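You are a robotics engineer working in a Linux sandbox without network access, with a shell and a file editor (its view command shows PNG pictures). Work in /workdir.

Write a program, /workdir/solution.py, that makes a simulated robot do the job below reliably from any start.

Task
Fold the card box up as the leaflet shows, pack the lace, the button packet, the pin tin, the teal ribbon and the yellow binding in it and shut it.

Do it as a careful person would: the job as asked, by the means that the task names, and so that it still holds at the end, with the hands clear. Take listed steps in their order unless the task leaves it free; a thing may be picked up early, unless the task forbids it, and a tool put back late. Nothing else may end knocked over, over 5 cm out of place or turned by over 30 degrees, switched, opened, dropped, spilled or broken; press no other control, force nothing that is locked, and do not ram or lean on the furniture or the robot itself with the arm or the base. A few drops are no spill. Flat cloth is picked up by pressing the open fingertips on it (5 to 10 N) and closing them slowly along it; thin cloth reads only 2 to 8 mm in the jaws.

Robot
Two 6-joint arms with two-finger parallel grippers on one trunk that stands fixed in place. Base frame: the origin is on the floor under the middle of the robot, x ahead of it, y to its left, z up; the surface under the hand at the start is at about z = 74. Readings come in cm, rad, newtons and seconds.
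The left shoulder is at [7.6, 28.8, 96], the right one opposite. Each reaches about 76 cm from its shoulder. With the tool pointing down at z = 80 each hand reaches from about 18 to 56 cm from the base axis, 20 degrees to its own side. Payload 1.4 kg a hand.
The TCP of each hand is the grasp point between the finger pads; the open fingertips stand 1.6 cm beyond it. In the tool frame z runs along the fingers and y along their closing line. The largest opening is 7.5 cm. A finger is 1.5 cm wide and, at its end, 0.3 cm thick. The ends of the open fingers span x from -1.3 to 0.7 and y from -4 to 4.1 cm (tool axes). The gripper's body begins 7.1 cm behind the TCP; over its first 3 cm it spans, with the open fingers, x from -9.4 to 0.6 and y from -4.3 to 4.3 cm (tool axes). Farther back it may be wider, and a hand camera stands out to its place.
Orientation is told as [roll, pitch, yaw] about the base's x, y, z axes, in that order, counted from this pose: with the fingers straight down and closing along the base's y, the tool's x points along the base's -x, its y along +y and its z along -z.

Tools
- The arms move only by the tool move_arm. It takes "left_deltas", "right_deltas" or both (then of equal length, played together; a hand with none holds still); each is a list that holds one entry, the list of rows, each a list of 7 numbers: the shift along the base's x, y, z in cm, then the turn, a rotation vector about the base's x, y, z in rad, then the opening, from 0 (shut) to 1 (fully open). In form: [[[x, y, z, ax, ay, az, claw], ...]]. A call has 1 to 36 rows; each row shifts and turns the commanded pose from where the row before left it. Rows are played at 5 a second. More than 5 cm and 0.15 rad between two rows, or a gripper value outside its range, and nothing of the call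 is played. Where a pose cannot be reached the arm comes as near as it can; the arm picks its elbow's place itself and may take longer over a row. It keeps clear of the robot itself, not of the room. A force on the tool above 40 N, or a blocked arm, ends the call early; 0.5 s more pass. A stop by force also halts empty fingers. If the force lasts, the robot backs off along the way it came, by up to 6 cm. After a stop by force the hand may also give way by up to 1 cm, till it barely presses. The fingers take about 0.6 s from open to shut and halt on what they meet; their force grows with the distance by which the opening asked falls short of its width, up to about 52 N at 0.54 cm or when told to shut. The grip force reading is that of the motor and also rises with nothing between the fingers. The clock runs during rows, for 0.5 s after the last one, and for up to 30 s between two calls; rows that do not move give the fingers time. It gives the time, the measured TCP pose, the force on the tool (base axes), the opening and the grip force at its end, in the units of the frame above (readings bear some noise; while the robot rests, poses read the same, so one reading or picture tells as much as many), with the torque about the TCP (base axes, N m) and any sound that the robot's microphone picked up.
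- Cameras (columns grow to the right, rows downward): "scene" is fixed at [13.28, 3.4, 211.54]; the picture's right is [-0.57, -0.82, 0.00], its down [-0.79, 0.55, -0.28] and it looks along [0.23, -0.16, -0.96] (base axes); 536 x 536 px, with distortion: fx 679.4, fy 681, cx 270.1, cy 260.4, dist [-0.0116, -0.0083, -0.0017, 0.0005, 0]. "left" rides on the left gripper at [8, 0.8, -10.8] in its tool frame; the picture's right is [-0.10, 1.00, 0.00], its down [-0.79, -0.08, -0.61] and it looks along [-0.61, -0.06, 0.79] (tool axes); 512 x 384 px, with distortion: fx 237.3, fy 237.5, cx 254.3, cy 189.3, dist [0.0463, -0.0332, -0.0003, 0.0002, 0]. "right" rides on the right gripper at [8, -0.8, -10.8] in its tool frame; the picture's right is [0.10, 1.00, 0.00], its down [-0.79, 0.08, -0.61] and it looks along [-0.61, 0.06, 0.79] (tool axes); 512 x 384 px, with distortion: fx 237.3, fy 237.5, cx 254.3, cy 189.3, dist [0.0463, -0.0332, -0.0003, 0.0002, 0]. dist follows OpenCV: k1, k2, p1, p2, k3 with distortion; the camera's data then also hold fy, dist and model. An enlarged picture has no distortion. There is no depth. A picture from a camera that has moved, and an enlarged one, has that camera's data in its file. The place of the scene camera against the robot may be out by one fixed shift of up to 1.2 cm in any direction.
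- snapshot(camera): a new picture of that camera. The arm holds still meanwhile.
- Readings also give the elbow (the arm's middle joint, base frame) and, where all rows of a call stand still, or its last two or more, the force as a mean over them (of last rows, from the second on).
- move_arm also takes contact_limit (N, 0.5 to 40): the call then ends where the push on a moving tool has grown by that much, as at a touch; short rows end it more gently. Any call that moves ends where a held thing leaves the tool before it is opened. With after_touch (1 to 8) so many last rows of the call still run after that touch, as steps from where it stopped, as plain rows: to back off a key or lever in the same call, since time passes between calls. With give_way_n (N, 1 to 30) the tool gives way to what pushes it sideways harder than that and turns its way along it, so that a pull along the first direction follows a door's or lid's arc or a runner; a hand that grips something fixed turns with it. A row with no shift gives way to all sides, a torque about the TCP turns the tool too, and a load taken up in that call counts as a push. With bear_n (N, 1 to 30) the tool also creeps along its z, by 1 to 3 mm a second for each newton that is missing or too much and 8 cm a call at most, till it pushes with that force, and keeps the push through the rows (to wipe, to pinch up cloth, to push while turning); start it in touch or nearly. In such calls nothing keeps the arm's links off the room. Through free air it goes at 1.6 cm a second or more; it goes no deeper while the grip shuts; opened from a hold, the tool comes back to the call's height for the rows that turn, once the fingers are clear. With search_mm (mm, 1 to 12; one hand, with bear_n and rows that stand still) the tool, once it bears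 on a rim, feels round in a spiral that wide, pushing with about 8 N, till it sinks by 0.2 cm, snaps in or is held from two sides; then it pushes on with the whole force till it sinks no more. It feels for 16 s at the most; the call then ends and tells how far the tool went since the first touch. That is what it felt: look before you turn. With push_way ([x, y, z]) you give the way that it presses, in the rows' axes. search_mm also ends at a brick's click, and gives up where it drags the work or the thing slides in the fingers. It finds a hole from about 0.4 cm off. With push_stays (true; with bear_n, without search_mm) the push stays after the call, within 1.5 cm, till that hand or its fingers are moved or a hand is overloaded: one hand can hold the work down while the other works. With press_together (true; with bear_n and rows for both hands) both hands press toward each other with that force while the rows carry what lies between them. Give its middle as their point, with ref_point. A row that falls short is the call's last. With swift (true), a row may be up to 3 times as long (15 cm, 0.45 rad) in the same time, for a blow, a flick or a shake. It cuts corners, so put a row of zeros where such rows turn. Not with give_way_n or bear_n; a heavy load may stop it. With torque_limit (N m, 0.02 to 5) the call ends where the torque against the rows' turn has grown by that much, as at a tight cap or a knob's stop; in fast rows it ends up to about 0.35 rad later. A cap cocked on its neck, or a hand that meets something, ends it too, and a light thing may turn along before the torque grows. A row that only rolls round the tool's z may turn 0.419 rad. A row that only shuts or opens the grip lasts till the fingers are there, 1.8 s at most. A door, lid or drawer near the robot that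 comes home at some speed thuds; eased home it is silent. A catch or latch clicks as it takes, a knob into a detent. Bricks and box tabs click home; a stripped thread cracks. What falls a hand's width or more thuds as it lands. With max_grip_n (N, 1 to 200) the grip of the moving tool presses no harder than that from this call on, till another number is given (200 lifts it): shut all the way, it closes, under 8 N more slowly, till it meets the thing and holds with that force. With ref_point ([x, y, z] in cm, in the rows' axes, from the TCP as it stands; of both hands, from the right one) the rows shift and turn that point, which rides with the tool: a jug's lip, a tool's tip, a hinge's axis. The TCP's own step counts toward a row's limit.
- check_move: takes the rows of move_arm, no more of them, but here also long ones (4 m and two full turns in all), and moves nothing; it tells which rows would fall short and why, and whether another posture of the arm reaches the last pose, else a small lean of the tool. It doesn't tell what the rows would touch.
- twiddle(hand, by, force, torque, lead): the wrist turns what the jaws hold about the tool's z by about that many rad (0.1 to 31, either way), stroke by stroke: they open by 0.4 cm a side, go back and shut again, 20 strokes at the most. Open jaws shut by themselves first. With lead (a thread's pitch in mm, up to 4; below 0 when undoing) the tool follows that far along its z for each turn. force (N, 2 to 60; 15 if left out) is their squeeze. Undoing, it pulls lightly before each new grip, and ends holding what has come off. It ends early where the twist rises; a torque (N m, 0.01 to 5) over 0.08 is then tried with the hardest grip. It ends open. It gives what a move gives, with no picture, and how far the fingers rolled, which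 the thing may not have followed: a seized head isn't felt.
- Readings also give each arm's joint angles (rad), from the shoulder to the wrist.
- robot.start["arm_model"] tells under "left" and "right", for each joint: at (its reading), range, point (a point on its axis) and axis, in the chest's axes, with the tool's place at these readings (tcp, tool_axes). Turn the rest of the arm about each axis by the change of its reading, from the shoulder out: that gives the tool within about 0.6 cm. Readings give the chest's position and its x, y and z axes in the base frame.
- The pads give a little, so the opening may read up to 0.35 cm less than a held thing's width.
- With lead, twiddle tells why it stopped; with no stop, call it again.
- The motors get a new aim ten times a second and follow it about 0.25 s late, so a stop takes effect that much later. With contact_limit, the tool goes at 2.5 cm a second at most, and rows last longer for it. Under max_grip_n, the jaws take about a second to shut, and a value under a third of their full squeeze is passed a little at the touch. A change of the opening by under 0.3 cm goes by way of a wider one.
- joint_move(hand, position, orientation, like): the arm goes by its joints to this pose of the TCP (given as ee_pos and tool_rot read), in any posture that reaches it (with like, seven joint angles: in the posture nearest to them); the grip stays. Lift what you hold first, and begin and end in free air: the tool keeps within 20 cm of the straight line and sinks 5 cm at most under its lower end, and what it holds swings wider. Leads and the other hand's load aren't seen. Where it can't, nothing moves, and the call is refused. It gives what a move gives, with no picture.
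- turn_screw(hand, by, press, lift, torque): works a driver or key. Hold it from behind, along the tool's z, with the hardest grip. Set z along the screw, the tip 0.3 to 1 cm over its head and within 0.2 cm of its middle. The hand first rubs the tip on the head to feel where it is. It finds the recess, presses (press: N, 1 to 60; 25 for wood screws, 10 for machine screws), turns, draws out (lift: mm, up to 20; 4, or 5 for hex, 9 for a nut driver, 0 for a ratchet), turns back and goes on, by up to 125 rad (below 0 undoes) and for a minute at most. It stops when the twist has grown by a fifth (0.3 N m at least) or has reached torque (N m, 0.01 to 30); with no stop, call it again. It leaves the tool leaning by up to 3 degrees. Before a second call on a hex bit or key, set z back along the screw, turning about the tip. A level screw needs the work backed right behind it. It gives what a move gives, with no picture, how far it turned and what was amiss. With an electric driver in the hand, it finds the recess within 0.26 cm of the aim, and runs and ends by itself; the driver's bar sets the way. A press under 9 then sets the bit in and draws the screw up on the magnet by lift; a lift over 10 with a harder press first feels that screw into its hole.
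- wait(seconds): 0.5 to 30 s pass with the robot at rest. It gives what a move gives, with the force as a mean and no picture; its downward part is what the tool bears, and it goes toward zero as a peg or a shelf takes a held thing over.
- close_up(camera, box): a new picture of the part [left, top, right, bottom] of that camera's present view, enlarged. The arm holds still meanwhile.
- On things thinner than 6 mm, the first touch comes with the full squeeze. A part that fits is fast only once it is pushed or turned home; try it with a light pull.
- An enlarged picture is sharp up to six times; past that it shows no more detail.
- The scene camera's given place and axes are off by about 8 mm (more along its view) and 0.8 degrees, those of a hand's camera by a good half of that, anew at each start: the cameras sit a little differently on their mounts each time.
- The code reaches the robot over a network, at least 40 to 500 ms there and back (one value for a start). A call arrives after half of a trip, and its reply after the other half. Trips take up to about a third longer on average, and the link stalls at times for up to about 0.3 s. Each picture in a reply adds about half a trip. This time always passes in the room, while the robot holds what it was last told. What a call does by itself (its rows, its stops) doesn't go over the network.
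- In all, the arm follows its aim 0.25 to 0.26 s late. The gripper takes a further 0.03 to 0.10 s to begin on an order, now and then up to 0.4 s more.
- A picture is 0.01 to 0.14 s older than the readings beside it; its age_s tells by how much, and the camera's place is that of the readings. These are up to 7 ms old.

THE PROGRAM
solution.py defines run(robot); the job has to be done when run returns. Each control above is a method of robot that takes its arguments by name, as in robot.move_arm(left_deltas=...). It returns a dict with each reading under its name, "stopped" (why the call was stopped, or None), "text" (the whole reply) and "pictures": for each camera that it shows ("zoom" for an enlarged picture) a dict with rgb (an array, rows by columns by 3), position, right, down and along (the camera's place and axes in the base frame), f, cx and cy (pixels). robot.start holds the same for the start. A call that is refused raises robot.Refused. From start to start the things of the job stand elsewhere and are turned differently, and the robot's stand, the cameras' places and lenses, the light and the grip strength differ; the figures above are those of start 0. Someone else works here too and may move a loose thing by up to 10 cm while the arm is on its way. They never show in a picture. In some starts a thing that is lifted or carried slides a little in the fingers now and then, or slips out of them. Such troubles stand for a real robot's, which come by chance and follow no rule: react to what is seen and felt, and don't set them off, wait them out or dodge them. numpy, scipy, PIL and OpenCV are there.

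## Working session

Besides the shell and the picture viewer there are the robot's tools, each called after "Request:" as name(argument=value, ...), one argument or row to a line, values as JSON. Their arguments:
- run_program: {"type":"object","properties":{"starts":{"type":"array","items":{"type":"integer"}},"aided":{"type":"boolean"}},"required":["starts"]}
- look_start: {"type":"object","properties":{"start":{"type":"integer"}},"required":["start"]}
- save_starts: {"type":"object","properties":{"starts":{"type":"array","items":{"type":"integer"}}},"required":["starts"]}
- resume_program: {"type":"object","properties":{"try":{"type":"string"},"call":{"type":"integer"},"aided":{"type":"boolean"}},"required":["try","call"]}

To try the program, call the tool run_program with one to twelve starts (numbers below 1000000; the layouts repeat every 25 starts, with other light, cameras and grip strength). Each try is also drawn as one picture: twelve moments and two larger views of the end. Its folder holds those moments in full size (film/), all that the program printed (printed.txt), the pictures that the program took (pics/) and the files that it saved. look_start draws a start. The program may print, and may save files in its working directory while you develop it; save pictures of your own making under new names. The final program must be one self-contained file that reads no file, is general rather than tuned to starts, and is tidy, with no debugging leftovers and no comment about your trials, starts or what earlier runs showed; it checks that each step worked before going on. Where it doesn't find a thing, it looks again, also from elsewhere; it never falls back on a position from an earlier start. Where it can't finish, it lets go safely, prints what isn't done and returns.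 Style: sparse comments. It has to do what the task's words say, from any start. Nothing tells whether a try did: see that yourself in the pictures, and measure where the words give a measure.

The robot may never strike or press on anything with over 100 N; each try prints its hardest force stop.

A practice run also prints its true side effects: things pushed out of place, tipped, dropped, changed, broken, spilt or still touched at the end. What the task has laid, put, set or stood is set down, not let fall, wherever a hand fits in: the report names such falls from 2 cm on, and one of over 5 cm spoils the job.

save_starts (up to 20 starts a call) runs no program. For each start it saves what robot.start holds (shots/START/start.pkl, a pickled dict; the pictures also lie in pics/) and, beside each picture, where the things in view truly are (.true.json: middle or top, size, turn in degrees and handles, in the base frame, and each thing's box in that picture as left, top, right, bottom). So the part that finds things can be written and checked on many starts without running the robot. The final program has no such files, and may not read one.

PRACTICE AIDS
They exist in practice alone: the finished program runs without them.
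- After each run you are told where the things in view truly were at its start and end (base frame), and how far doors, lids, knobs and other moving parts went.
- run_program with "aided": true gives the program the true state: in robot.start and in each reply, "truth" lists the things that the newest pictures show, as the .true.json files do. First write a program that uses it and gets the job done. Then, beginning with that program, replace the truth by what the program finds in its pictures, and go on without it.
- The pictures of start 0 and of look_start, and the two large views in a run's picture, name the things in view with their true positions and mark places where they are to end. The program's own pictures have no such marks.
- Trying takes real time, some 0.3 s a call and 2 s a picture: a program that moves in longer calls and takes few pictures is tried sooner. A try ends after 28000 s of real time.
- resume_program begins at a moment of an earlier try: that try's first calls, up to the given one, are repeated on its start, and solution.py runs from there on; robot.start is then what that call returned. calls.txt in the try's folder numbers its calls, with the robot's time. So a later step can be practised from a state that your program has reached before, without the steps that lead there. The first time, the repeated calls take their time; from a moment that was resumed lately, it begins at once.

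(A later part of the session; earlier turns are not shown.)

Request:
run_program(
  starts=[14,0,6,13,17,19],
  aided=true,
)

```text
start 14: the program ran to its end; ended at 455 s after 244 calls; force stops 0; side effects: none; picture: runs/084_start14/film.png
truly, at the start (base frame, cm): card box middle [40.1, -4.6, 74.1], turned 10.0 degrees; lace middle [35.9, 34.5, 74.9], turned 166.0 degrees; card box inside top [40.1, -4.4, 74.3], turned 10.0 degrees; button packet middle [62.3, 33.9, 74.9], turned -16.0 degrees; pin tin middle [60.5, -25.9, 74.9], turned -12.0 degrees; teal ribbon middle [42.0, -30.7, 74.9], turned 151.0 degrees; yellow binding middle [49.5, -43.3, 74.9], turned 73.0 degrees; card box left back ear middle [26.9, 3.7, 74.1], turned to 0.0 degrees (shut 90.0, open 0.0); card box left lid wing middle [26.0, 14.1, 74.1], turned to 0.0 degrees (shut 90.0, open 0.0); card box back wall middle [38.2, 5.8, 74.1], turned to -0.0 degrees (shut 90.0, open 0.0); card box left side middle [28.7, -6.6, 74.1], turned to 0.0 degrees (shut 90.0, open 0.0); card box lid middle [36.4, 15.7, 74.1], turned to 0.0 degrees (shut 90.0, open 0.0); card box left front ear middle [30.6, -17.2, 74.1], turned to -0.0 degrees (shut 90.0, open 0.0); card box front wall middle [42.0, -15.0, 74.1], turned to -0.0 degrees (shut 90.0, open 0.0); card box wall top middle [42.5, -17.7, 74.1], turned to -0.0 degrees (shut 90.0, open 0.0); card box lid flap middle [34.7, 25.2, 74.1], turned to 0.0 degrees (shut 90.0, open 0.0)
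truly, at the end (base frame, cm): card box middle [39.6, -7.7, 74.1], turned -2.0 degrees; lace middle [35.9, 34.5, 74.9], turned 166.0 degrees; card box inside top [39.6, -7.5, 74.3], turned -2.0 degrees; button packet middle [62.3, 33.9, 74.9], turned -16.0 degrees; pin tin middle [60.5, -25.9, 74.9], turned -12.0 degrees; teal ribbon middle [44.5, -35.1, 74.9], turned 145.0 degrees; yellow binding middle [49.5, -43.3, 74.9], turned 73.0 degrees; card box lid flap middle [40.5, 22.5, 74.2], turned to 0.1 degrees (shut 90.0, open 0.0); card box inner wall middle [39.1, -23.7, 74.2], turned to -0.0 degrees (shut 90.0, open 0.0); card box lid middle [40.3, 12.9, 74.2], turned to -0.0 degrees (shut 90.0, open 0.0); card box left front ear middle [28.4, -17.6, 76.5], turned to -33.6 degrees (shut 90.0, open 0.0); card box wall top middle [39.2, -21.0, 74.2], turned to -0.0 degrees (shut 90.0, open 0.0); card box left lid wing middle [29.7, 13.5, 74.2], turned to 1.4 degrees (shut 90.0, open 0.0); card box front wall middle [39.3, -18.3, 74.2], turned to 0.4 degrees (shut 90.0, open 0.0); card box right lid wing middle [50.8, 12.9, 74.2], turned to 1.3 degrees (shut 90.0, open 0.0); card box right back ear middle [47.6, 1.7, 76.8], turned to 46.2 degrees (shut 90.0, open 0.0)
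truly, parts that move: card box left back ear turns from 90 (shut) to 0 (open) degrees: 0 at the start, -55.4 to 0.8 on the way, -33.7 at the end; card box left lid wing turns from 90 (shut) to 0 (open) degrees: 0 at the start, 0 to 1.4 on the way, 1.4 at the end; card box back wall turns from 90 (shut) to 0 (open) degrees: -0 at the start, -0 to 9.3 on the way, 0 at the end; card box left side turns from 90 (shut) to 0 (open) degrees: 0 at the start, 0 to 154.8 on the way, 87.6 at the end; card box lid turns from 90 (shut) to 0 (open) degrees: 0 at the start, -0.1 to 0 on the way, -0 at the end; card box left front ear turns from 90 (shut) to 0 (open) degrees: -0 at the start, -55.5 to -0 on the way, -33.6 at the end; card box front wall turns from 90 (shut) to 0 (open) degrees: -0 at the start, -0 to 1 on the way, 0.4 at the end; card box wall top turns from 90 (shut) to 0 (open) degrees: -0 at the start, -0 to -0 on the way, -0 at the end
Not done: fold_ear far back ear does not succeed

start 0: the program ran to its end; ended at 966 s after 528 calls; force stops 2, the hardest at 42 N; side effects: none; picture: runs/084_start0/film.png
truly, at the start (base frame, cm): card box middle [48.7, -11.3, 74.1], turned 39.0 degrees; lace middle [51.1, 27.0, 74.9], turned 42.0 degrees; card box inside top [48.6, -11.2, 74.3], turned 39.0 degrees; button packet middle [61.8, 9.2, 74.9], turned -35.0 degrees; pin tin middle [64.5, -29.8, 74.9], turned 90.0 degrees; teal ribbon middle [36.5, -30.5, 74.9], turned 99.0 degrees; yellow binding middle [51.0, -45.5, 74.9], turned -67.0 degrees; card box lid middle [35.8, 4.8, 74.1], turned to -0.0 degrees (shut 90.0, open 0.0); card box lid flap middle [29.8, 12.3, 74.1], turned to 0.0 degrees (shut 90.0, open 0.0); card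 box left lid wing middle [27.4, -1.6, 74.1], turned to 0.0 degrees (shut 90.0, open 0.0); card box right lid wing middle [43.8, 11.6, 74.1], turned to 0.0 degrees (shut 90.0, open 0.0); card box left side middle [39.6, -18.6, 74.1], turned to 0.0 degrees (shut 90.0, open 0.0); card box back wall middle [42.1, -3.1, 74.1], turned to -0.0 degrees (shut 90.0, open 0.0); card box left back ear middle [33.1, -10.3, 74.1], turned to 0.0 degrees (shut 90.0, open 0.0); card box left front ear middle [46.4, -26.9, 74.1], turned to -0.0 degrees (shut 90.0, open 0.0); card box right back ear middle [51.1, 4.1, 74.1], turned to 0.0 degrees (shut 90.0, open 0.0)
truly, at the end (base frame, cm): card box middle [37.9, -7.1, 74.2], turned 0.0 degrees; lace middle [53.8, 32.1, 74.9], turned 2.0 degrees; card box inside top [37.9, -6.9, 74.3], turned 0.0 degrees; button packet middle [61.8, 9.2, 74.9], turned -35.0 degrees; pin tin middle [64.5, -29.8, 74.9], turned 90.0 degrees; teal ribbon middle [35.8, -37.6, 74.9], turned 85.0 degrees; yellow binding middle [51.0, -45.5, 74.9], turned -67.0 degrees; card box inner wall middle [37.9, -18.0, 81.0], turned to 7.3 degrees (shut 90.0, open 0.0); card box wall top middle [37.9, -18.3, 78.3], turned to 36.7 degrees (shut 90.0, open 0.0); card box front wall middle [37.9, -16.8, 76.1], turned to 51.8 degrees (shut 90.0, open 0.0); card box lid flap middle [37.9, 23.1, 74.2], turned to 0.2 degrees (shut 90.0, open 0.0); card box right front ear middle [44.4, -15.3, 76.8], turned to 83.0 degrees (shut 90.0, open 0.0); card box left front ear middle [31.4, -15.3, 76.8], turned to 83.5 degrees (shut 90.0, open 0.0); card box left lid wing middle [27.3, 13.8, 74.2], turned to 0.1 degrees (shut 90.0, open 0.0); card box lid middle [37.9, 13.5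, 74.1], turned to 0.0 degrees (shut 90.0, open 0.0); card box right side middle [47.3, -7.1, 76.6], turned to 84.5 degrees (shut 90.0, open 0.0)
truly, parts that move: card box lid turns from 90 (shut) to 0 (open) degrees: -0 at the start, -0.3 to 0.2 on the way, 0 at the end; card box lid flap turns from 90 (shut) to 0 (open) degrees: 0 at the start, 0 to 0.3 on the way, 0.2 at the end; card box left lid wing turns from 90 (shut) to 0 (open) degrees: 0 at the start, 0 to 0.2 on the way, 0.1 at the end; card box right lid wing turns from 90 (shut) to 0 (open) degrees: 0 at the start, 0 to 3.2 on the way, 1.1 at the end; card box left side turns from 90 (shut) to 0 (open) degrees: 0 at the start, -0.1 to 151.2 on the way, 84.9 at the end; card box back wall turns from 90 (shut) to 0 (open) degrees: -0 at the start, -1.6 to 9.2 on the way, -0 at the end; card box left back ear turns from 90 (shut) to 0 (open) degrees: 0 at the start, -44 to 159 on the way, 82.3 at the end; card box left front ear turns from 90 (shut) to 0 (open) degrees: -0 at the start, -43.2 to 157.1 on the way, 83.5 at the end
Not done: lock_front front does not succeed

start 6: the program ran to its end; ended at 424 s after 172 calls; force stops 0; side effects: none; picture: runs/084_start6/film.png
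truly, at the start (base frame, cm): card box middle [49.2, -11.8, 74.1], turned 12.0 degrees; lace middle [51.3, 34.4, 74.9], turned -86.0 degrees; card box inside top [49.1, -11.7, 74.3], turned 12.0 degrees; button packet middle [71.0, 32.6, 74.9], turned -90.0 degrees; pin tin middle [39.0, -35.6, 74.9], turned 112.0 degrees; teal ribbon middle [61.4, -42.0, 74.9], turned 150.0 degrees; yellow binding middle [65.0, -32.3, 74.9], turned -24.0 degrees; card box left side middle [37.9, -14.2, 74.1], turned to 0.0 degrees (shut 90.0, open 0.0); card box left back ear middle [35.7, -3.9, 74.1], turned to 0.0 degrees (shut 90.0, open 0.0); card box left front ear middle [40.1, -24.7, 74.1], turned to -0.0 degrees (shut 90.0, open 0.0); card box left lid wing middle [34.5, 6.5, 74.1], turned to 0.0 degrees (shut 90.0, open 0.0); card box back wall middle [47.0, -1.5, 74.1], turned to -0.0 degrees (shut 90.0, open 0.0); card box front wall middle [51.4, -22.2, 74.1], turned to -0.0 degrees (shut 90.0, open 0.0); card box wall top middle [51.9, -24.9, 74.1], turned to -0.0 degrees (shut 90.0, open 0.0); card box inner wall middle [52.5, -27.5, 74.1], turned to 0.0 degrees (shut 90.0, open 0.0); card box lid flap middle [42.9, 17.7, 74.1], turned to 0.0 degrees (shut 90.0, open 0.0)
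truly, at the end (base frame, cm): card box middle [38.5, -7.7, 74.1], turned 4.0 degrees; lace middle [51.3, 34.4, 74.9], turned -86.0 degrees; card box inside top [38.5, -7.5, 74.3], turned 4.0 degrees; button packet middle [71.0, 32.6, 74.9], turned -90.0 degrees; pin tin middle [39.0, -35.6, 74.9], turned 112.0 degrees; teal ribbon middle [61.4, -42.0, 74.9], turned 150.0 degrees; yellow binding middle [65.0, -32.3, 74.9], turned -24.0 degrees; card box left front ear middle [28.1, -19.1, 75.5], turned to 1.3 degrees (shut 90.0, open 0.0); card box wall top middle [39.4, -20.9, 74.2], turned to -0.0 degrees (shut 90.0, open 0.0); card box inner wall middle [39.6, -23.6, 74.2], turned to -0.0 degrees (shut 90.0, open 0.0); card box front wall middle [39.2, -18.2, 74.2], turned to 0.4 degrees (shut 90.0, open 0.0); card box right front ear middle [49.2, -17.6, 76.5], turned to -12.0 degrees (shut 90.0, open 0.0); card box left side middle [27.4, -8.4, 75.5], turned to 33.5 degrees (shut 90.0, open 0.0); card box left lid wing middle [26.5, 12.5, 74.2], turned to 0.2 degrees (shut 90.0, open 0.0); card box right side middle [47.8, -7.0, 76.6], turned to 84.9 degrees (shut 90.0, open 0.0); card box left back ear middle [26.7, 2.1, 75.5], turned to 0.1 degrees (shut 90.0, open 0.0)
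truly, parts that move: card box left side turns from 90 (shut) to 0 (open) degrees: 0 at the start, -0.5 to 68 on the way, 33.5 at the end; card box left back ear turns from 90 (shut) to 0 (open) degrees: 0 at the start, 0 to 0.1 on the way, 0.1 at the end; card box left front ear turns from 90 (shut) to 0 (open) degrees: -0 at the start, -0 to 2.5 on the way, 1.3 at the end; card box left lid wing turns from 90 (shut) to 0 (open) degrees: 0 at the start, 0 to 0.2 on the way, 0.2 at the end; card box back wall turns from 90 (shut) to 0 (open) degrees: -0 at the start, -0 to 9.2 on the way, 0.1 at the end; card box front wall turns from 90 (shut) to 0 (open) degrees: -0 at the start, -0 to 0.4 on the way, 0.4 at the end; card box wall top turns from 90 (shut) to 0 (open) degrees: -0 at the start, -0 to -0 on the way, -0 at the end; card box inner wall turns from 90 (shut) to 0 (open) degrees: 0 at the start, 0 to 0 on the way, -0 at the end
Not done: wall near wall does not succeed

start 13: the program ran to its end; ended at 1008 s after 564 calls; force stops 1, the hardest at 45 N; side effects: none; picture: runs/084_start13/film.png
truly, at the start (base frame, cm): card box middle [47.3, -4.8, 74.1], turned -23.0 degrees; lace middle [52.2, 38.5, 74.9], turned 70.0 degrees; card box inside top [47.4, -4.7, 74.3], turned -23.0 degrees; button packet middle [40.4, 28.5, 74.9], turned -7.0 degrees; pin tin middle [57.5, -28.9, 74.9], turned -21.0 degrees; teal ribbon middle [36.6, -44.4, 74.9], turned 10.0 degrees; yellow binding middle [56.0, -39.7, 74.9], turned 148.0 degrees; card box left side middle [36.6, -0.4, 74.1], turned to 0.0 degrees (shut 90.0, open 0.0); card box left back ear middle [40.7, 9.3, 74.1], turned to 0.0 degrees (shut 90.0, open 0.0);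 card box left front ear middle [32.5, -10.3, 74.1], turned to -0.0 degrees (shut 90.0, open 0.0); card box left lid wing middle [45.6, 18.5, 74.1], turned to 0.0 degrees (shut 90.0, open 0.0); card box back wall middle [51.3, 4.9, 74.1], turned to -0.0 degrees (shut 90.0, open 0.0); card box front wall middle [43.2, -14.6, 74.1], turned to -0.0 degrees (shut 90.0, open 0.0); card box wall top middle [42.2, -17.1, 74.1], turned to -0.0 degrees (shut 90.0, open 0.0); card box inner wall middle [41.2, -19.6, 74.1], turned to 0.0 degrees (shut 90.0, open 0.0); card box lid middle [55.2, 14.2, 74.1], turned to 0.0 degrees (shut 90.0, open 0.0)
truly, at the end (base frame, cm): card box middle [44.0, -7.0, 74.1], turned 12.0 degrees; lace middle [52.2, 38.5, 74.9], turned 70.0 degrees; card box inside top [44.0, -6.8, 74.3], turned 12.0 degrees; button packet middle [38.5, 33.7, 74.9], turned 7.0 degrees; pin tin middle [50.2, -36.0, 74.9], turned -30.0 degrees; teal ribbon middle [36.6, -44.4, 74.9], turned 10.0 degrees; yellow binding middle [56.0, -39.7, 74.9], turned 148.0 degrees; card box lid flap middle [39.7, 13.4, 90.3], turned to -1.8 degrees (shut 90.0, open 0.0); card box left lid wing middle [30.3, 7.0, 82.1], turned to 0.3 degrees (shut 90.0, open 0.0); card box wall top middle [45.6, -14.6, 79.0], turned to 80.9 degrees (shut 90.0, open 0.0); card box lid middle [40.6, 9.1, 81.8], turned to 53.4 degrees (shut 90.0, open 0.0); card box left front ear middle [39.5, -15.9, 76.6], turned to 89.9 degrees (shut 90.0, open 0.0); card box front wall middle [45.7, -15.0, 76.6], turned to 89.5 degrees (shut 90.0, open 0.0); card box inner wall middle [45.5, -14.3, 76.7], turned to 98.2 degrees (shut 90.0, open 0.0); card box left side middle [35.0, -8.9, 76.6], turned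 to 88.7 degrees (shut 90.0, open 0.0); card box right front ear middle [51.8, -13.3, 76.6], turned to 89.9 degrees (shut 90.0, open 0.0)
truly, parts that move: card box left side turns from 90 (shut) to 0 (open) degrees: 0 at the start, -0.1 to 148.7 on the way, 88.7 at the end; card box left back ear turns from 90 (shut) to 0 (open) degrees: 0 at the start, -34.6 to 151.1 on the way, 80.9 at the end; card box left front ear turns from 90 (shut) to 0 (open) degrees: -0 at the start, -34.6 to 165.1 on the way, 89.9 at the end; card box left lid wing turns from 90 (shut) to 0 (open) degrees: 0 at the start, 0 to 0.3 on the way, 0.3 at the end; card box back wall turns from 90 (shut) to 0 (open) degrees: -0 at the start, -1.4 to 25.4 on the way, 10.1 at the end; card box front wall turns from 90 (shut) to 0 (open) degrees: -0 at the start, -0 to 95.3 on the way, 89.5 at the end; card box wall top turns from 90 (shut) to 0 (open) degrees: -0 at the start, -0 to 98.3 on the way, 80.9 at the end; card box inner wall turns from 90 (shut) to 0 (open) degrees: 0 at the start, 0 to 109.5 on the way, 98.2 at the end
Not done: raise_back back does not succeed

start 17: the program ran to its end; ended at 1652 s after 782 calls; force stops 0; side effects: none; picture: runs/084_start17/film.png
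truly, at the start (base frame, cm): card box middle [33.5, -6.4, 74.1], turned 29.0 degrees; lace middle [33.7, 31.6, 74.9], turned 45.0 degrees; card box inside top [33.4, -6.2, 74.3], turned 29.0 degrees; button packet middle [23.2, 41.3, 74.9], turned 172.0 degrees; pin tin middle [34.5, -43.2, 74.9], turned 170.0 degrees; teal ribbon middle [50.7, -29.8, 74.9], turned 164.0 degrees; yellow binding middle [28.6, -35.2, 74.9], turned 50.0 degrees; card box back wall middle [28.4, 2.9, 74.1], turned to -0.0 degrees (shut 90.0, open 0.0); card box inner wall middle [41.1, -20.4, 74.1], turned to -0.0 degrees (shut 90.0, open 0.0); card box wall top middle [39.8, -18.1, 74.1], turned to -0.0 degrees (shut 90.0, open 0.0); card box lid middle [23.6, 11.7, 74.1], turned to -0.0 degrees (shut 90.0, open 0.0); card box front wall middle [38.5, -15.7, 74.1], turned to -0.0 degrees (shut 90.0, open 0.0); card box left front ear middle [28.5, -21.3, 74.1], turned to -0.0 degrees (shut 90.0, open 0.0); card box left back ear middle [18.3, -2.7, 74.1], turned to 0.0 degrees (shut 90.0, open 0.0); card box right back ear middle [38.5, 8.4, 74.1], turned to 0.0 degrees (shut 90.0, open 0.0); card box left lid wing middle [14.2, 6.9, 74.1], turned to 0.0 degrees (shut 90.0, open 0.0)
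truly, at the end (base frame, cm): card box middle [40.0, -7.2, 74.1], turned 12.0 degrees; card box inside top [39.9, -7.0, 74.3], turned 12.0 degrees; card box wall top middle [41.7, -14.8, 79.0], turned to 80.9 degrees (shut 90.0, open 0.0); card box back wall middle [38.2, 0.9, 76.6], turned to 87.3 degrees (shut 90.0, open 0.0); card box left front ear middle [35.5, -16.2, 76.6], turned to 89.6 degrees (shut 90.0, open 0.0); card box lid flap middle [41.5, -14.0, 77.1], turned to 87.3 degrees (shut 90.0, open 0.0); card box front wall middle [41.7, -15.2, 76.6], turned to 89.5 degrees (shut 90.0, open 0.0); card box inner wall middle [41.6, -14.5, 76.7], turned to 98.1 degrees (shut 90.0, open 0.0); card box left back ear middle [32.0, -0.9, 76.6], turned to 89.5 degrees (shut 90.0, open 0.0); card box lid middle [39.8, -6.5, 79.0], turned to 92.3 degrees (shut 90.0, open 0.0); card box left lid wing middle [31.3, -8.6, 77.2], turned to 87.7 degrees (shut 90.0, open 0.0); card box left side middle [31.0, -9.1, 76.6], turned to 89.1 degrees (shut 90.0, open 0.0); card box right lid wing middle [48.5, -4.9, 77.2], turned to 87.6 degrees (shut 90.0, open 0.0); card box right side middle [49.0, -5.2, 76.6], turned to 89.1 degrees (shut 90.0, open 0.0); leaflet middle [71.5, -8.8, 87.3], turned -96.0 degrees
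truly, parts that move: card box back wall turns from 90 (shut) to 0 (open) degrees: -0 at the start, -1.5 to 90.5 on the way, 87.3 at the end; card box inner wall turns from 90 (shut) to 0 (open) degrees: -0 at the start, -0 to 111 on the way, 98.1 at the end; card box wall top turns from 90 (shut) to 0 (open) degrees: -0 at the start, -0 to 98.1 on the way, 80.9 at the end; card box lid turns from 90 (shut) to 0 (open) degrees: -0 at the start, -0.5 to 92.3 on the way, 92.3 at the end; card box front wall turns from 90 (shut) to 0 (open) degrees: -0 at the start, -0 to 90.9 on the way, 89.5 at the end; card box left front ear turns from 90 (shut) to 0 (open) degrees: -0 at the start, -50.4 to 158.6 on the way, 89.6 at the end; card box left back ear turns from 90 (shut) to 0 (open) degrees: 0 at the start, -50.3 to 161.1 on the way, 89.5 at the end; card box right back ear turns from 90 (shut) to 0 (open) degrees: 0 at the start, -30.5 to 159.7 on the way, 89.4 at the end

start 19: the program ran to its end; ended at 419 s after 201 calls; force stops 0; side effects: none; picture: runs/084_start19/film.png
truly, at the start (base frame, cm): card box middle [52.6, -19.3, 74.1], turned -19.0 degrees; lace middle [52.9, 23.4, 74.9], turned 62.0 degrees; card box inside top [52.7, -19.2, 74.3], turned -19.0 degrees; button packet middle [68.8, 23.3, 74.9], turned 103.0 degrees; pin tin middle [71.1, -26.8, 74.9], turned 170.0 degrees; teal ribbon middle [39.3, -40.9, 74.9], turned 177.0 degrees; yellow binding middle [64.1, -45.7, 74.9], turned -142.0 degrees; card box inner wall middle [47.5, -34.5, 74.1], turned to 0.0 degrees (shut 90.0, open 0.0); card box wall top middle [48.4, -32.0, 74.1], turned to -0.0 degrees (shut 90.0, open 0.0); card box left front ear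 middle [38.3, -25.8, 74.1], turned to -0.0 degrees (shut 90.0, open 0.0); card box front wall middle [49.3, -29.4, 74.1], turned to -0.0 degrees (shut 90.0, open 0.0)
truly, at the end (base frame, cm): card box middle [39.2, -7.4, 74.2], turned 4.0 degrees; lace middle [53.9, 33.7, 74.9], turned 3.0 degrees; card box inside top [39.1, -7.3, 74.3], turned 4.0 degrees; button packet middle [68.8, 23.3, 74.9], turned 103.0 degrees; pin tin middle [71.1, -26.8, 74.9], turned 170.0 degrees; teal ribbon middle [39.3, -40.9, 74.9], turned 177.0 degrees; yellow binding middle [64.1, -45.7, 74.9], turned -142.0 degrees; card box left front ear middle [28.8, -18.9, 75.6], turned to -0.1 degrees (shut 90.0, open 0.0); card box wall top middle [40.0, -20.7, 74.2], turned to 0.0 degrees (shut 90.0, open 0.0); card box inner wall middle [40.2, -23.4, 74.2], turned to 0.0 degrees (shut 90.0, open 0.0); card box front wall middle [39.8, -18.0, 74.2], turned to 0.0 degrees (shut 90.0, open 0.0); card box left lid wing middle [27.3, 12.8, 74.2], turned to 0.5 degrees (shut 90.0, open 0.0); card box left side middle [28.1, -8.1, 75.6], turned to 36.6 degrees (shut 90.0, open 0.0); card box lid middle [37.8, 13.2, 74.1], turned to 0.0 degrees (shut 90.0, open 0.0); card box left back ear middle [27.4, 2.4, 75.6], turned to -0.0 degrees (shut 90.0, open 0.0); card box lid flap middle [37.2, 22.7, 74.2], turned to 0.4 degrees (shut 90.0, open 0.0)
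truly, parts that move: card box inner wall turns from 90 (shut) to 0 (open) degrees: 0 at the start, 0 to 0 on the way, 0 at the end; card box wall top turns from 90 (shut) to 0 (open) degrees: -0 at the start, -0 to 0.1 on the way, 0 at the end; card box left front ear turns from 90 (shut) to 0 (open) degrees: -0 at the start, -0.1 to -0 on the way, -0.1 at the end; card box front wall turns from 90 (shut) to 0 (open) degrees: -0 at the start, -0 to 0.2 on the way, 0 at the end; card box right front ear turns from 90 (shut) to 0 (open) degrees: -0 at the start, -0 to 0.2 on the way, 0.2 at the end; card box left side turns from 90 (shut) to 0 (open) degrees: 0 at the start, -1.7 to 71.7 on the way, 36.6 at the end; card box right side turns from 90 (shut) to 0 (open) degrees: 0 at the start, 0 to 12.8 on the way, 2 at the end; card box left back ear turns from 90 (shut) to 0 (open) degrees: 0 at the start, 0 to 0.2 on the way, -0 at the end
Not done: wall far wall does not succeed
```

View /workdir/runs/084_start17/film.png

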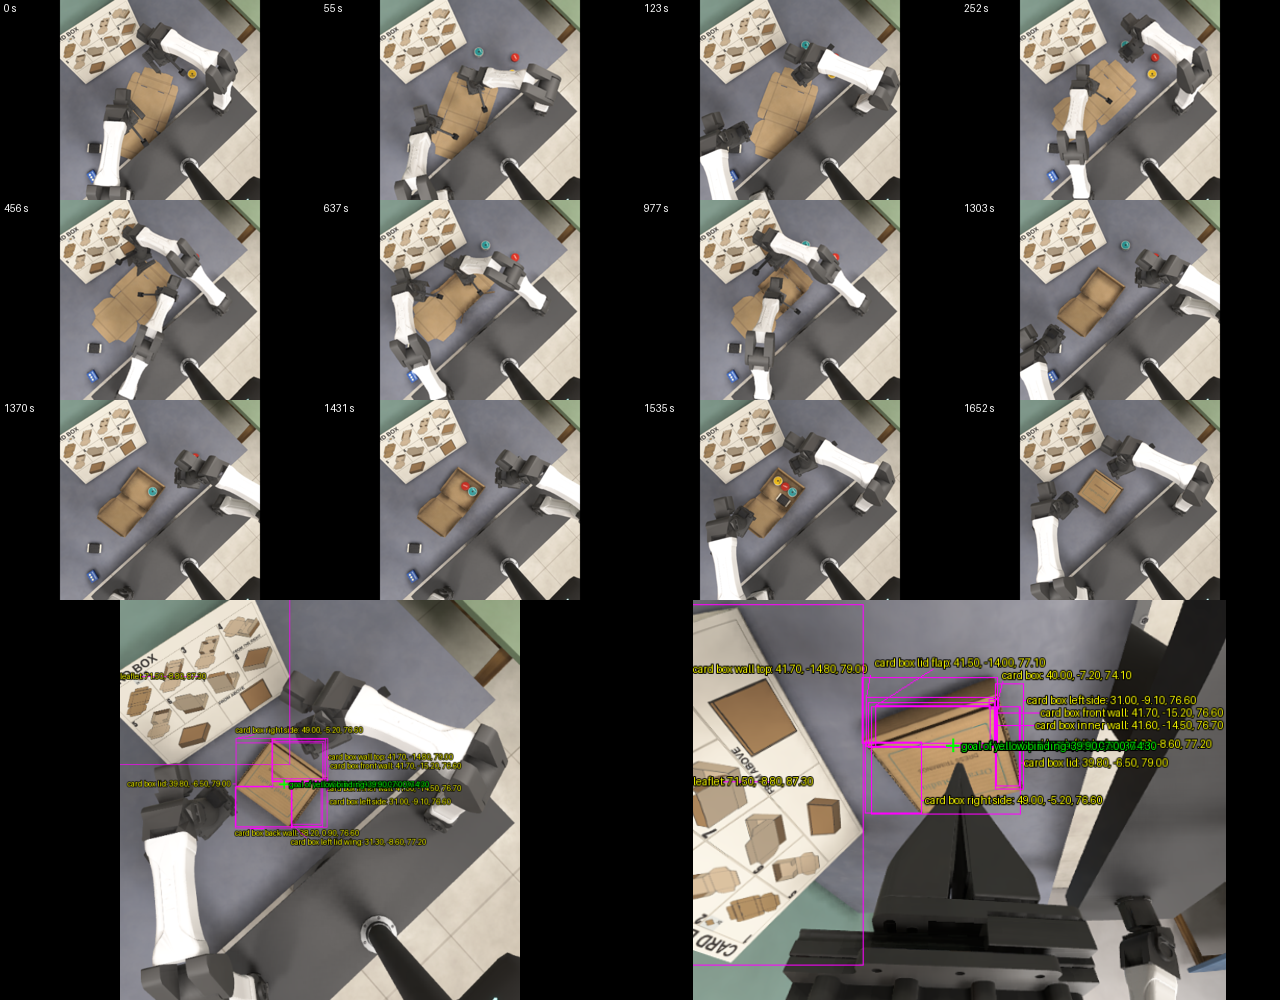

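```bash
cd /workdir && for s in 17; do echo "#### $s"; grep -v '^  cal\|   touch\|^up\|^press\|^  \.\|^pin\|^touch\|^slide \|^ear\|^pair\|^sighted\|^slid' runs/084_start$s/log.txt | cut -c1-190; done
```

```text
#### 17
== found | call 35 t79 cpu5 (33.5 -6.4 29) 
   seen teal ribbon [-0.39 -0.37] 
low r tip [  2.25 -28.56  -0.33] F [ 1.24 -0.67 -4.38] w7.49 lag0.03 0.9 (33.5 -6.4 29) 
  picked teal ribbon 4.93 of 5.0, level -0.33
put r tip [ -0.34 -33.6   -0.25] F [ 0.1  -0.03 -0.35] w4.86 lag0.00 0.1 (33.5 -6.4 29) 
   look1 mis 0.08 off [-0.68  0.08] -0.4 
== cleared teal ribbon | call 68 t136 cpu6 (33.5 -6.4 29) 
== slid | call 84 t172 cpu8 (39.4 -7.6 10) 
== slid | call 99 t203 cpu11 (39.3 -7.8 4) 
== slid | call 114 t234 cpu14 (39.5 -7.9 3) 
   look2 mis 0.01 off [-0.96 -0.17] -0.8 
== calibrated | call 155 t336 cpu26 (39.6 -8.0 3) 
   look3 mis 0.01 off [-0.86 -0.17] -0.3 
== wall far wall | call 176 t381 cpu28 (39.3 -7.8 3) fW2? fw1
lifted r tip [12.48 -5.22  1.8 ] F [-7.26 -0.51  0.88] w6.10 lag0.17 4.9 (39.3 -7.8 3) fW33 fF0 fB1
   look4 mis 0.02 off [-0.76 -0.17] -0.3 
== wall far wall | call 229 t504 cpu33 (39.2 -7.8 3) nW1? fW86 fF-16 fB-16? fw1?
took r tip [ 8.2 -5.3  3.9] F [ 0.2   0.48 -0.44] w0.24 lag0.01 0.2 (39.2 -7.8 3) nW0 nF0 nB0
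tipped r tip [ 6.31 -5.25 13.44] F [-2.89  0.18  1.45] w0.27 lag0.07 1.8 (37.9 -7.9 3 tilt(32, 79.0)) nW31 nF0 nB0
lifted l tip [-14.48   0.41   1.41] F [6.23 0.92 3.25] w6.07 lag0.12 5.1 (39.5 -7.8 2) nW25 nF0 nB0
   look5 mis 0.01 off [-0.86 -0.12] -0.5 
== wall near wall | call 278 t616 cpu44 (39.7 -7.8 2) nW89 fW86? nF-34 fF-16 nB-34? fB-16? nw1 fw1?
   look6 mis 0.00 off [-0.86 -0.12] -0.5 
== fold_ear far back ear | call 306 t684 cpu46 (39.7 -7.8 2) nW88 fW76? nF-34 fF-16? nB-34 fB86 nw1 fw1
   look7 mis 0.00 off [-0.81 -0.12] -0.5 
== fold_ear near back ear | call 333 t743 cpu49 (39.7 -7.8 2) nW88 fW76? nF-34 fF-16? nB86 fB86 nw1 fw1
   look8 mis 0.00 off [-0.86 -0.12] -0.4 nW+5
== fold_ear near front ear | call 360 t809 cpu51 (39.7 -7.8 2) nW76 fW76? nF87 fF-16? nB86 fB86? nw1 fw1
   look9 mis 0.00 off [-0.86 -0.22] -0.2 nW+5 nF+5
== fold_ear far front ear | call 387 t879 cpu54 (39.7 -7.8 2) nW76 fW74? nF87 fF80? nB86 fB86? nw1 fw1
took l tip [-10.08   5.17   3.96] F [-0.55 -0.57 -0.13] w0.31 lag0.04 0.4 (39.8 -7.8 2) F0
tipped l tip [-9.98  2.81 10.  ] F [-0.84 -1.92  5.31] w0.27 lag0.05 3.3 (39.8 -8.8 2 tilt(28, 78.0)) F28
lifted r tip [ -3.2  -15.95   4.29] F [0.27 1.58 1.33] w6.06 lag0.03 1.0 (39.8 -7.8 2 tilt(2, 74.4)) F25
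   look10 mis 0.00 off [-0.76 -0.37] -0.4 
== raise_front front | call 430 t962 cpu56 (39.8 -7.8 2) nW88? fW74? nF87 fF80? nB84 fB86? F46 T1 I1 nw1 fw1
stand r tip [ 7.89 -5.05  3.21] F [-2.81  0.03  0.88] w3.53 lag0.09 2.1 (39.8 -7.8 2) fW92
   look11 mis 0.00 off [-0.81 -0.27] -0.5 
== stand_wall far wall | call 445 t1000 cpu59 (39.8 -7.8 2) nW88? fW86? nF87 fF83? nB84 fB86? F45 T1 I1 nw1 fw1
squeeze r tip [-5.88 -7.91  1.19] F [ 0.03 -0.11 -0.33] w0.85 lag0.01 0.1 (39.8 -7.8 2) F90 T69 I111
push 6 r tip [ 5.72 -7.96  5.54] F [ 1.52  0.23 -7.79] w0.93 lag0.05 1.6 (39.8 -7.9 2) F90 T80 I100
NOTE ['heard: click, click']
push 12 r tip [ 5.71 -7.98  5.46] F [  1.62   0.32 -13.47] w0.92 lag0.08 2.9 (39.8 -7.9 2) F90 T80 I100
   look12 mis 0.00 off [-0.81 -0.12] -0.5 T+5
== lock_front front | call 475 t1057 cpu61 (39.8 -7.9 2) nW90 fW90? nF90 fF90 nB84? fB86? F90 T81 I98 nw1 fw1?
took r tip [-10.14  -2.18   4.07] F [ 0.41 -0.09 -0.54] w0.25 lag0.01 0.2 (39.8 -7.8 2) nW90 fW90 nF90 fF90 nB84 fB86? F90 T81 I98 nw1? fw1?
   look13 mis 0.00 off [-0.75 -0.1 ] -0.4 T+5
== drag 10 | call 489 t1081 cpu62 (39.8 -8.7 12) nW90 fW90? nF90 fF90 nB84? fB86? F90 T81 I98 nw1
took r tip [-10.33  -5.03   4.12] F [ 0.59 -0.07 -1.42] w0.30 lag0.04 0.2 (40.0 -8.7 13) B-0 L0
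tipped r tip [-10.06  -0.82  12.95] F [-1.2   4.32  3.97] w0.26 lag0.07 2.5 (39.5 -6.5 13 tilt(43, 80.3)) B35 L8
NOTE ['the right forearm leant on something, up to 16 N']
raised l tip [ 2.17  6.17 19.71] F [ -0.4  -17.67 -16.65] w4.16 lag0.23 6.6 (40.4 -8.5 13) B82 L-0?
NOTE ['the right forearm leant on something, up to 16 N']
   look14 mis 0.01 off [-0.8  -0.05] -0.5 T+6
== raise_back back | call 520 t1156 cpu64 (40.1 -8.7 13) nW89 fW89? nF90 fF90? nB86? fB85? F90 T81 I98 B32? L2
grip l tip [-11.58  21.43  11.18] F [-1.95  1.04  2.31] w0.21 lag0.02 0.4 (40.1 -8.7 13) B32 L2? nw39
twisted l tip [-6.43 21.44 11.19] F [-0.53 -1.41  0.45] w0.22 lag0.10 0.6 (40.2 -8.7 13) B32? L4 nw165
   look15 mis 0.00 off [-0.8  -0.05] -0.8 T+6 fl+5
== fold_wing near wing | call 539 t1198 cpu66 (40.2 -8.7 13) nW89 fW89? nF90 fF90? nB86? fB85? F90 T81 I98 B33? L2 nw86 fl-5
grip l tip [11.01 22.07  9.97] F [-0.32 -1.21 -0.58] w0.18 lag0.01 0.4 (40.2 -8.7 13) B32 L2? fw10
twisted l tip [ 5.14 21.1  12.  ] F [ 1.54 -1.73 -1.4 ] w0.18 lag0.01 0.6 (40.2 -8.7 12) B32? L9 fw161
   look16 mis 0.01 off [-0.85  0.55] -0.1 F-7 T+20 L-9 fw+6 fl+6
   look17 mis 0.01 off [-0.75 -0.  ] -0.1 T+6 fl+6
== fold_wing far wing | call 563 t1249 cpu69 (40.2 -8.7 12) nW89 fW89? nF90 fF90? nB86 fB86? F90? T81 I98? B33 nw86 fw85 fl-6
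grip l tip [-0.83 26.35 11.54] F [-0.2  -0.83 -0.1 ] w0.18 lag0.01 0.3 (40.2 -8.7 12) B33? L0 fl0
twisted l tip [-0.61 23.49 12.43] F [-0.3   0.02  0.4 ] w0.18 lag0.06 0.2 (40.2 -8.7 12) B33? L4 fl108
   look18 mis 0.01 off [-0.75 -0.  ] -0.1 T+6 L-15 nw+6 fw+5 fl+9
   look19 mis 0.01 off [-0.7  -0.05] -0.4 T+7 fl+14
== fold_flap flap | call 587 t1300 cpu73 (40.2 -8.7 12) nW89 fW89? nF90 fF90? nB86 fB86? F90? T81 I98? B32 L2 nw86 fw85 fl55
   seen teal ribbon [-0.19 -0.09] 
low r tip [  3.29 -28.15  -0.  ] F [ 1.56 -0.53 -4.12] w7.50 lag0.03 0.8 (40.2 -8.7 12) nW89 fW89 nF90 fF90? nB86? fB86 F90 T81 I98 B32? L2? nw86? fw85? fl55
  picked teal ribbon 4.90 of 5.0, level -0.00
put r tip [-6.92 -2.17  0.38] F [ 0.28 -0.04 -0.71] w4.90 lag0.01 0.1 (40.2 -8.7 12) nW89 fW89 nF90 fF90? nB86 fB86 F90 T81 I98 B32 L2? nw86? fw85? fl55?
   look20 mis 0.01 off [-0.75 -0.25] -0.6 T+7 L-12 fw+6
   look21 mis 0.01 off [-0.7  -0.05] -0.4 T+7 fl+12
== pack teal ribbon | call 624 t1362 cpu77 (40.2 -8.7 12) nW89 fW89? nF90 fF90? nB86 fB86? F90? T81 I98? B32 L1 nw86 fw85 fl55
   seen pin tin [-0.3  -0.18] 
low r tip [-14.46 -32.2    0.08] F [ 2.1  -1.61 -9.75] w7.15 lag0.04 0.9 (40.2 -8.7 12) nW89 fW89 nF90 fF90? nB86 fB86? F90 T81 I98 B32? L1? nw86? fw85 fl55
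  picked pin tin 4.64 of 4.8, level 0.08
put r tip [-1.48 -2.26  0.48] F [ 0.21 -0.08 -0.68] w4.64 lag0.01 0.1 (40.2 -8.7 12) nW89 fW89 nF90 fF90? nB86 fB86 F90 T81 I98 B32 L1? nw86? fw85? fl55?
   look22 mis 0.00 off [-0.7  -0.25] -0.4 T+7 L-9 fw+6
   look23 mis 0.00 off [-0.67 -0.05] -0.3 T+7 fl+12
== pack pin tin | call 660 t1422 cpu80 (40.2 -8.7 12) nW89 fW89? nF90 fF90? nB86 fB86? F90? T81 I98? B32 L1 nw86 fw85 fl55
   seen yellow binding [-0.63 -0.02] 
low r tip [-18.63 -22.79   0.  ] F [  3.24  -1.66 -17.5 ] w7.47 lag0.05 0.8 (40.2 -8.7 12) nW89 fW89 nF90 fF90? nB86 fB86? F90 T81 I98 B32 L1? nw86? fw85? fl55
  picked yellow binding 4.90 of 5.0, level 0.00
put r tip [ 3.68 -2.43  0.48] F [ 0.43  0.01 -0.74] w4.90 lag0.02 0.2 (40.2 -8.7 12) nW89 fW89 nF90 fF90? nB86 fB86 F90 T81 I98 B32 L1? nw86? fw85? fl55?
   look24 mis 0.00 off [-0.7  -0.25] -0.3 T+7 L-7
== pack yellow binding | call 691 t1476 cpu82 (40.2 -8.7 12) nW89 fW89? nF90 fF90? nB86? fB86? F90 T81 I98 B32? L1 nw86 fw85 fl55
   seen lace [-0.19 -0.04] 0
low l tip [ 0.99 40.48 -0.06] F [ 1.89 -0.76 -9.49] w7.52 lag0.03 0.7 (40.2 -8.7 12) nW89 fW89? nF90 fF90? nB86? fB86? F90 T81 I98 B32? L1 nw86 fw85 fl55
  picked lace 4.95 of 5.0, level -0.06
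put l tip [-4.44  4.02  0.54] F [ 0.06 -0.21 -0.57] w4.95 lag0.05 0.1 (40.2 -8.7 12) nW89 fW89 nF90 fF90? nB83 fB86 F90 T81 I98 B32 L1? nw86? fw85? fl55?
   look25 mis 0.00 off [-0.85  0.15] -0.5 nF+13 T+7 L+7
== pack lace | call 721 t1532 cpu83 (40.0 -8.4 11) nW89 fW89? nF90 fF90? nB83? fB86? F90 T81 I98 B30? nw86 fw85 fl55
   seen button packet [-0.3  -0.28] -1
NOTE ["left hand out of reach, approached as far as the arm can: row 2 (row 2: the arm would meet the robot's body; short by 0.7 cm and 0.017 rad)"]
NOTE ["left hand out of reach, approached as far as the arm can: row 1 (row 1: the arm would meet the robot's body; short by 0.9 cm and 0.017 rad)"]
NOTE ["left hand out of reach, approached as far as the arm can: row 1 (row 1: the arm would meet the robot's body; short by 0.8 cm and 0.0 rad)"]
NOTE ["left hand out of reach, approached as far as the arm can: row 4 (row 4: the arm would meet the robot's body; short by 0.4 cm and 0.0 rad)"]
NOTE ["left hand out of reach, approached as far as the arm can: row 8 (row 8: the arm would meet the robot's body; short by 0.4 cm and 0.0 rad)"]
NOTE ["left hand out of reach, approached as far as the arm can: row 1 (row 1: the arm would meet the robot's body; short by 0.4 cm and 0.0 rad)"]
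low l tip [-7.59 51.72  0.48] F [0. 0. 0.] w7.48 lag0.00 0.0 (40.0 -8.4 11) nW89 fW89 nF90 fF90? nB83 fB86 F90 T81 I98 B30? nw86? fw85? fl55
  picked button packet 5.41 of 5.5, level 0.48
put l tip [3.28 4.06 0.79] F [-0.12 -0.08 -0.19] w5.41 lag0.00 0.1 (40.0 -8.4 11) nW89 fW89 nF90? fF90? nB83 fB84 F90 T81 I98 B30 nw86? fw85? fl55?
   look26 mis 0.00 off [-0.85  0.3 ] 0.0 nF+11 T+16 nw+5
== pack button packet | call 752 t1586 cpu85 (40.1 -8.0 12) nW89 fW89? nF90 fF90? nB83? fB83? F90 T81 I98 B29? nw86 fw85 fl55
shut -1 -10 1 20 [np.float64(10.6), np.float64(11.6), np.float64(13.0), np.float64(15.0), np.float64(13.0)]
pushed l tip [-0.55  3.08  8.14] F [-0.29 -2.15 -3.7 ] w7.20 lag0.04 1.5 (40.1 -7.9 12) nB90 fB90 B90 L56 nw86? fw85? fl54
off r tip [-2.12 -7.18  9.57] F [ 0.17 -0.63  0.7 ] w3.39 lag0.03 0.5 (40.0 -7.2 12) nB89 fB89 B86 L80 nw87? fw87? fl91
flush r tip [-0.81 -5.05  5.29] F [ 0.47 -0.07 -1.25] w0.00 lag0.02 0.3 (40.0 -7.2 12) nB90 fB89 B87 L92 nw87? fw87? fl88
flush r tip [-0.81 -5.04  5.18] F [ 0.67 -0.02 -1.76] w0.00 lag0.02 0.3 (40.0 -7.2 12) nB90 fB89 B87 L92 nw87? fw87? fl87
flush r tip [-0.81 -5.04  5.18] F [ 0.67 -0.02 -1.76] w0.00 lag0.02 0.3 (40.0 -7.2 12) nB90 fB89 B87 L92 nw87? fw87? fl87
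   look27 mis 0.00 off [-0.9  -0.15] -0.1 nF+12 fl+13
== shut lid | call 782 t1650 cpu88 (40.0 -7.2 12) nW89? fW89? nF90 fF90? nB90 fB89 F90 T81 I98 B87 L92 nw88? fw88? fl87
DONE
```

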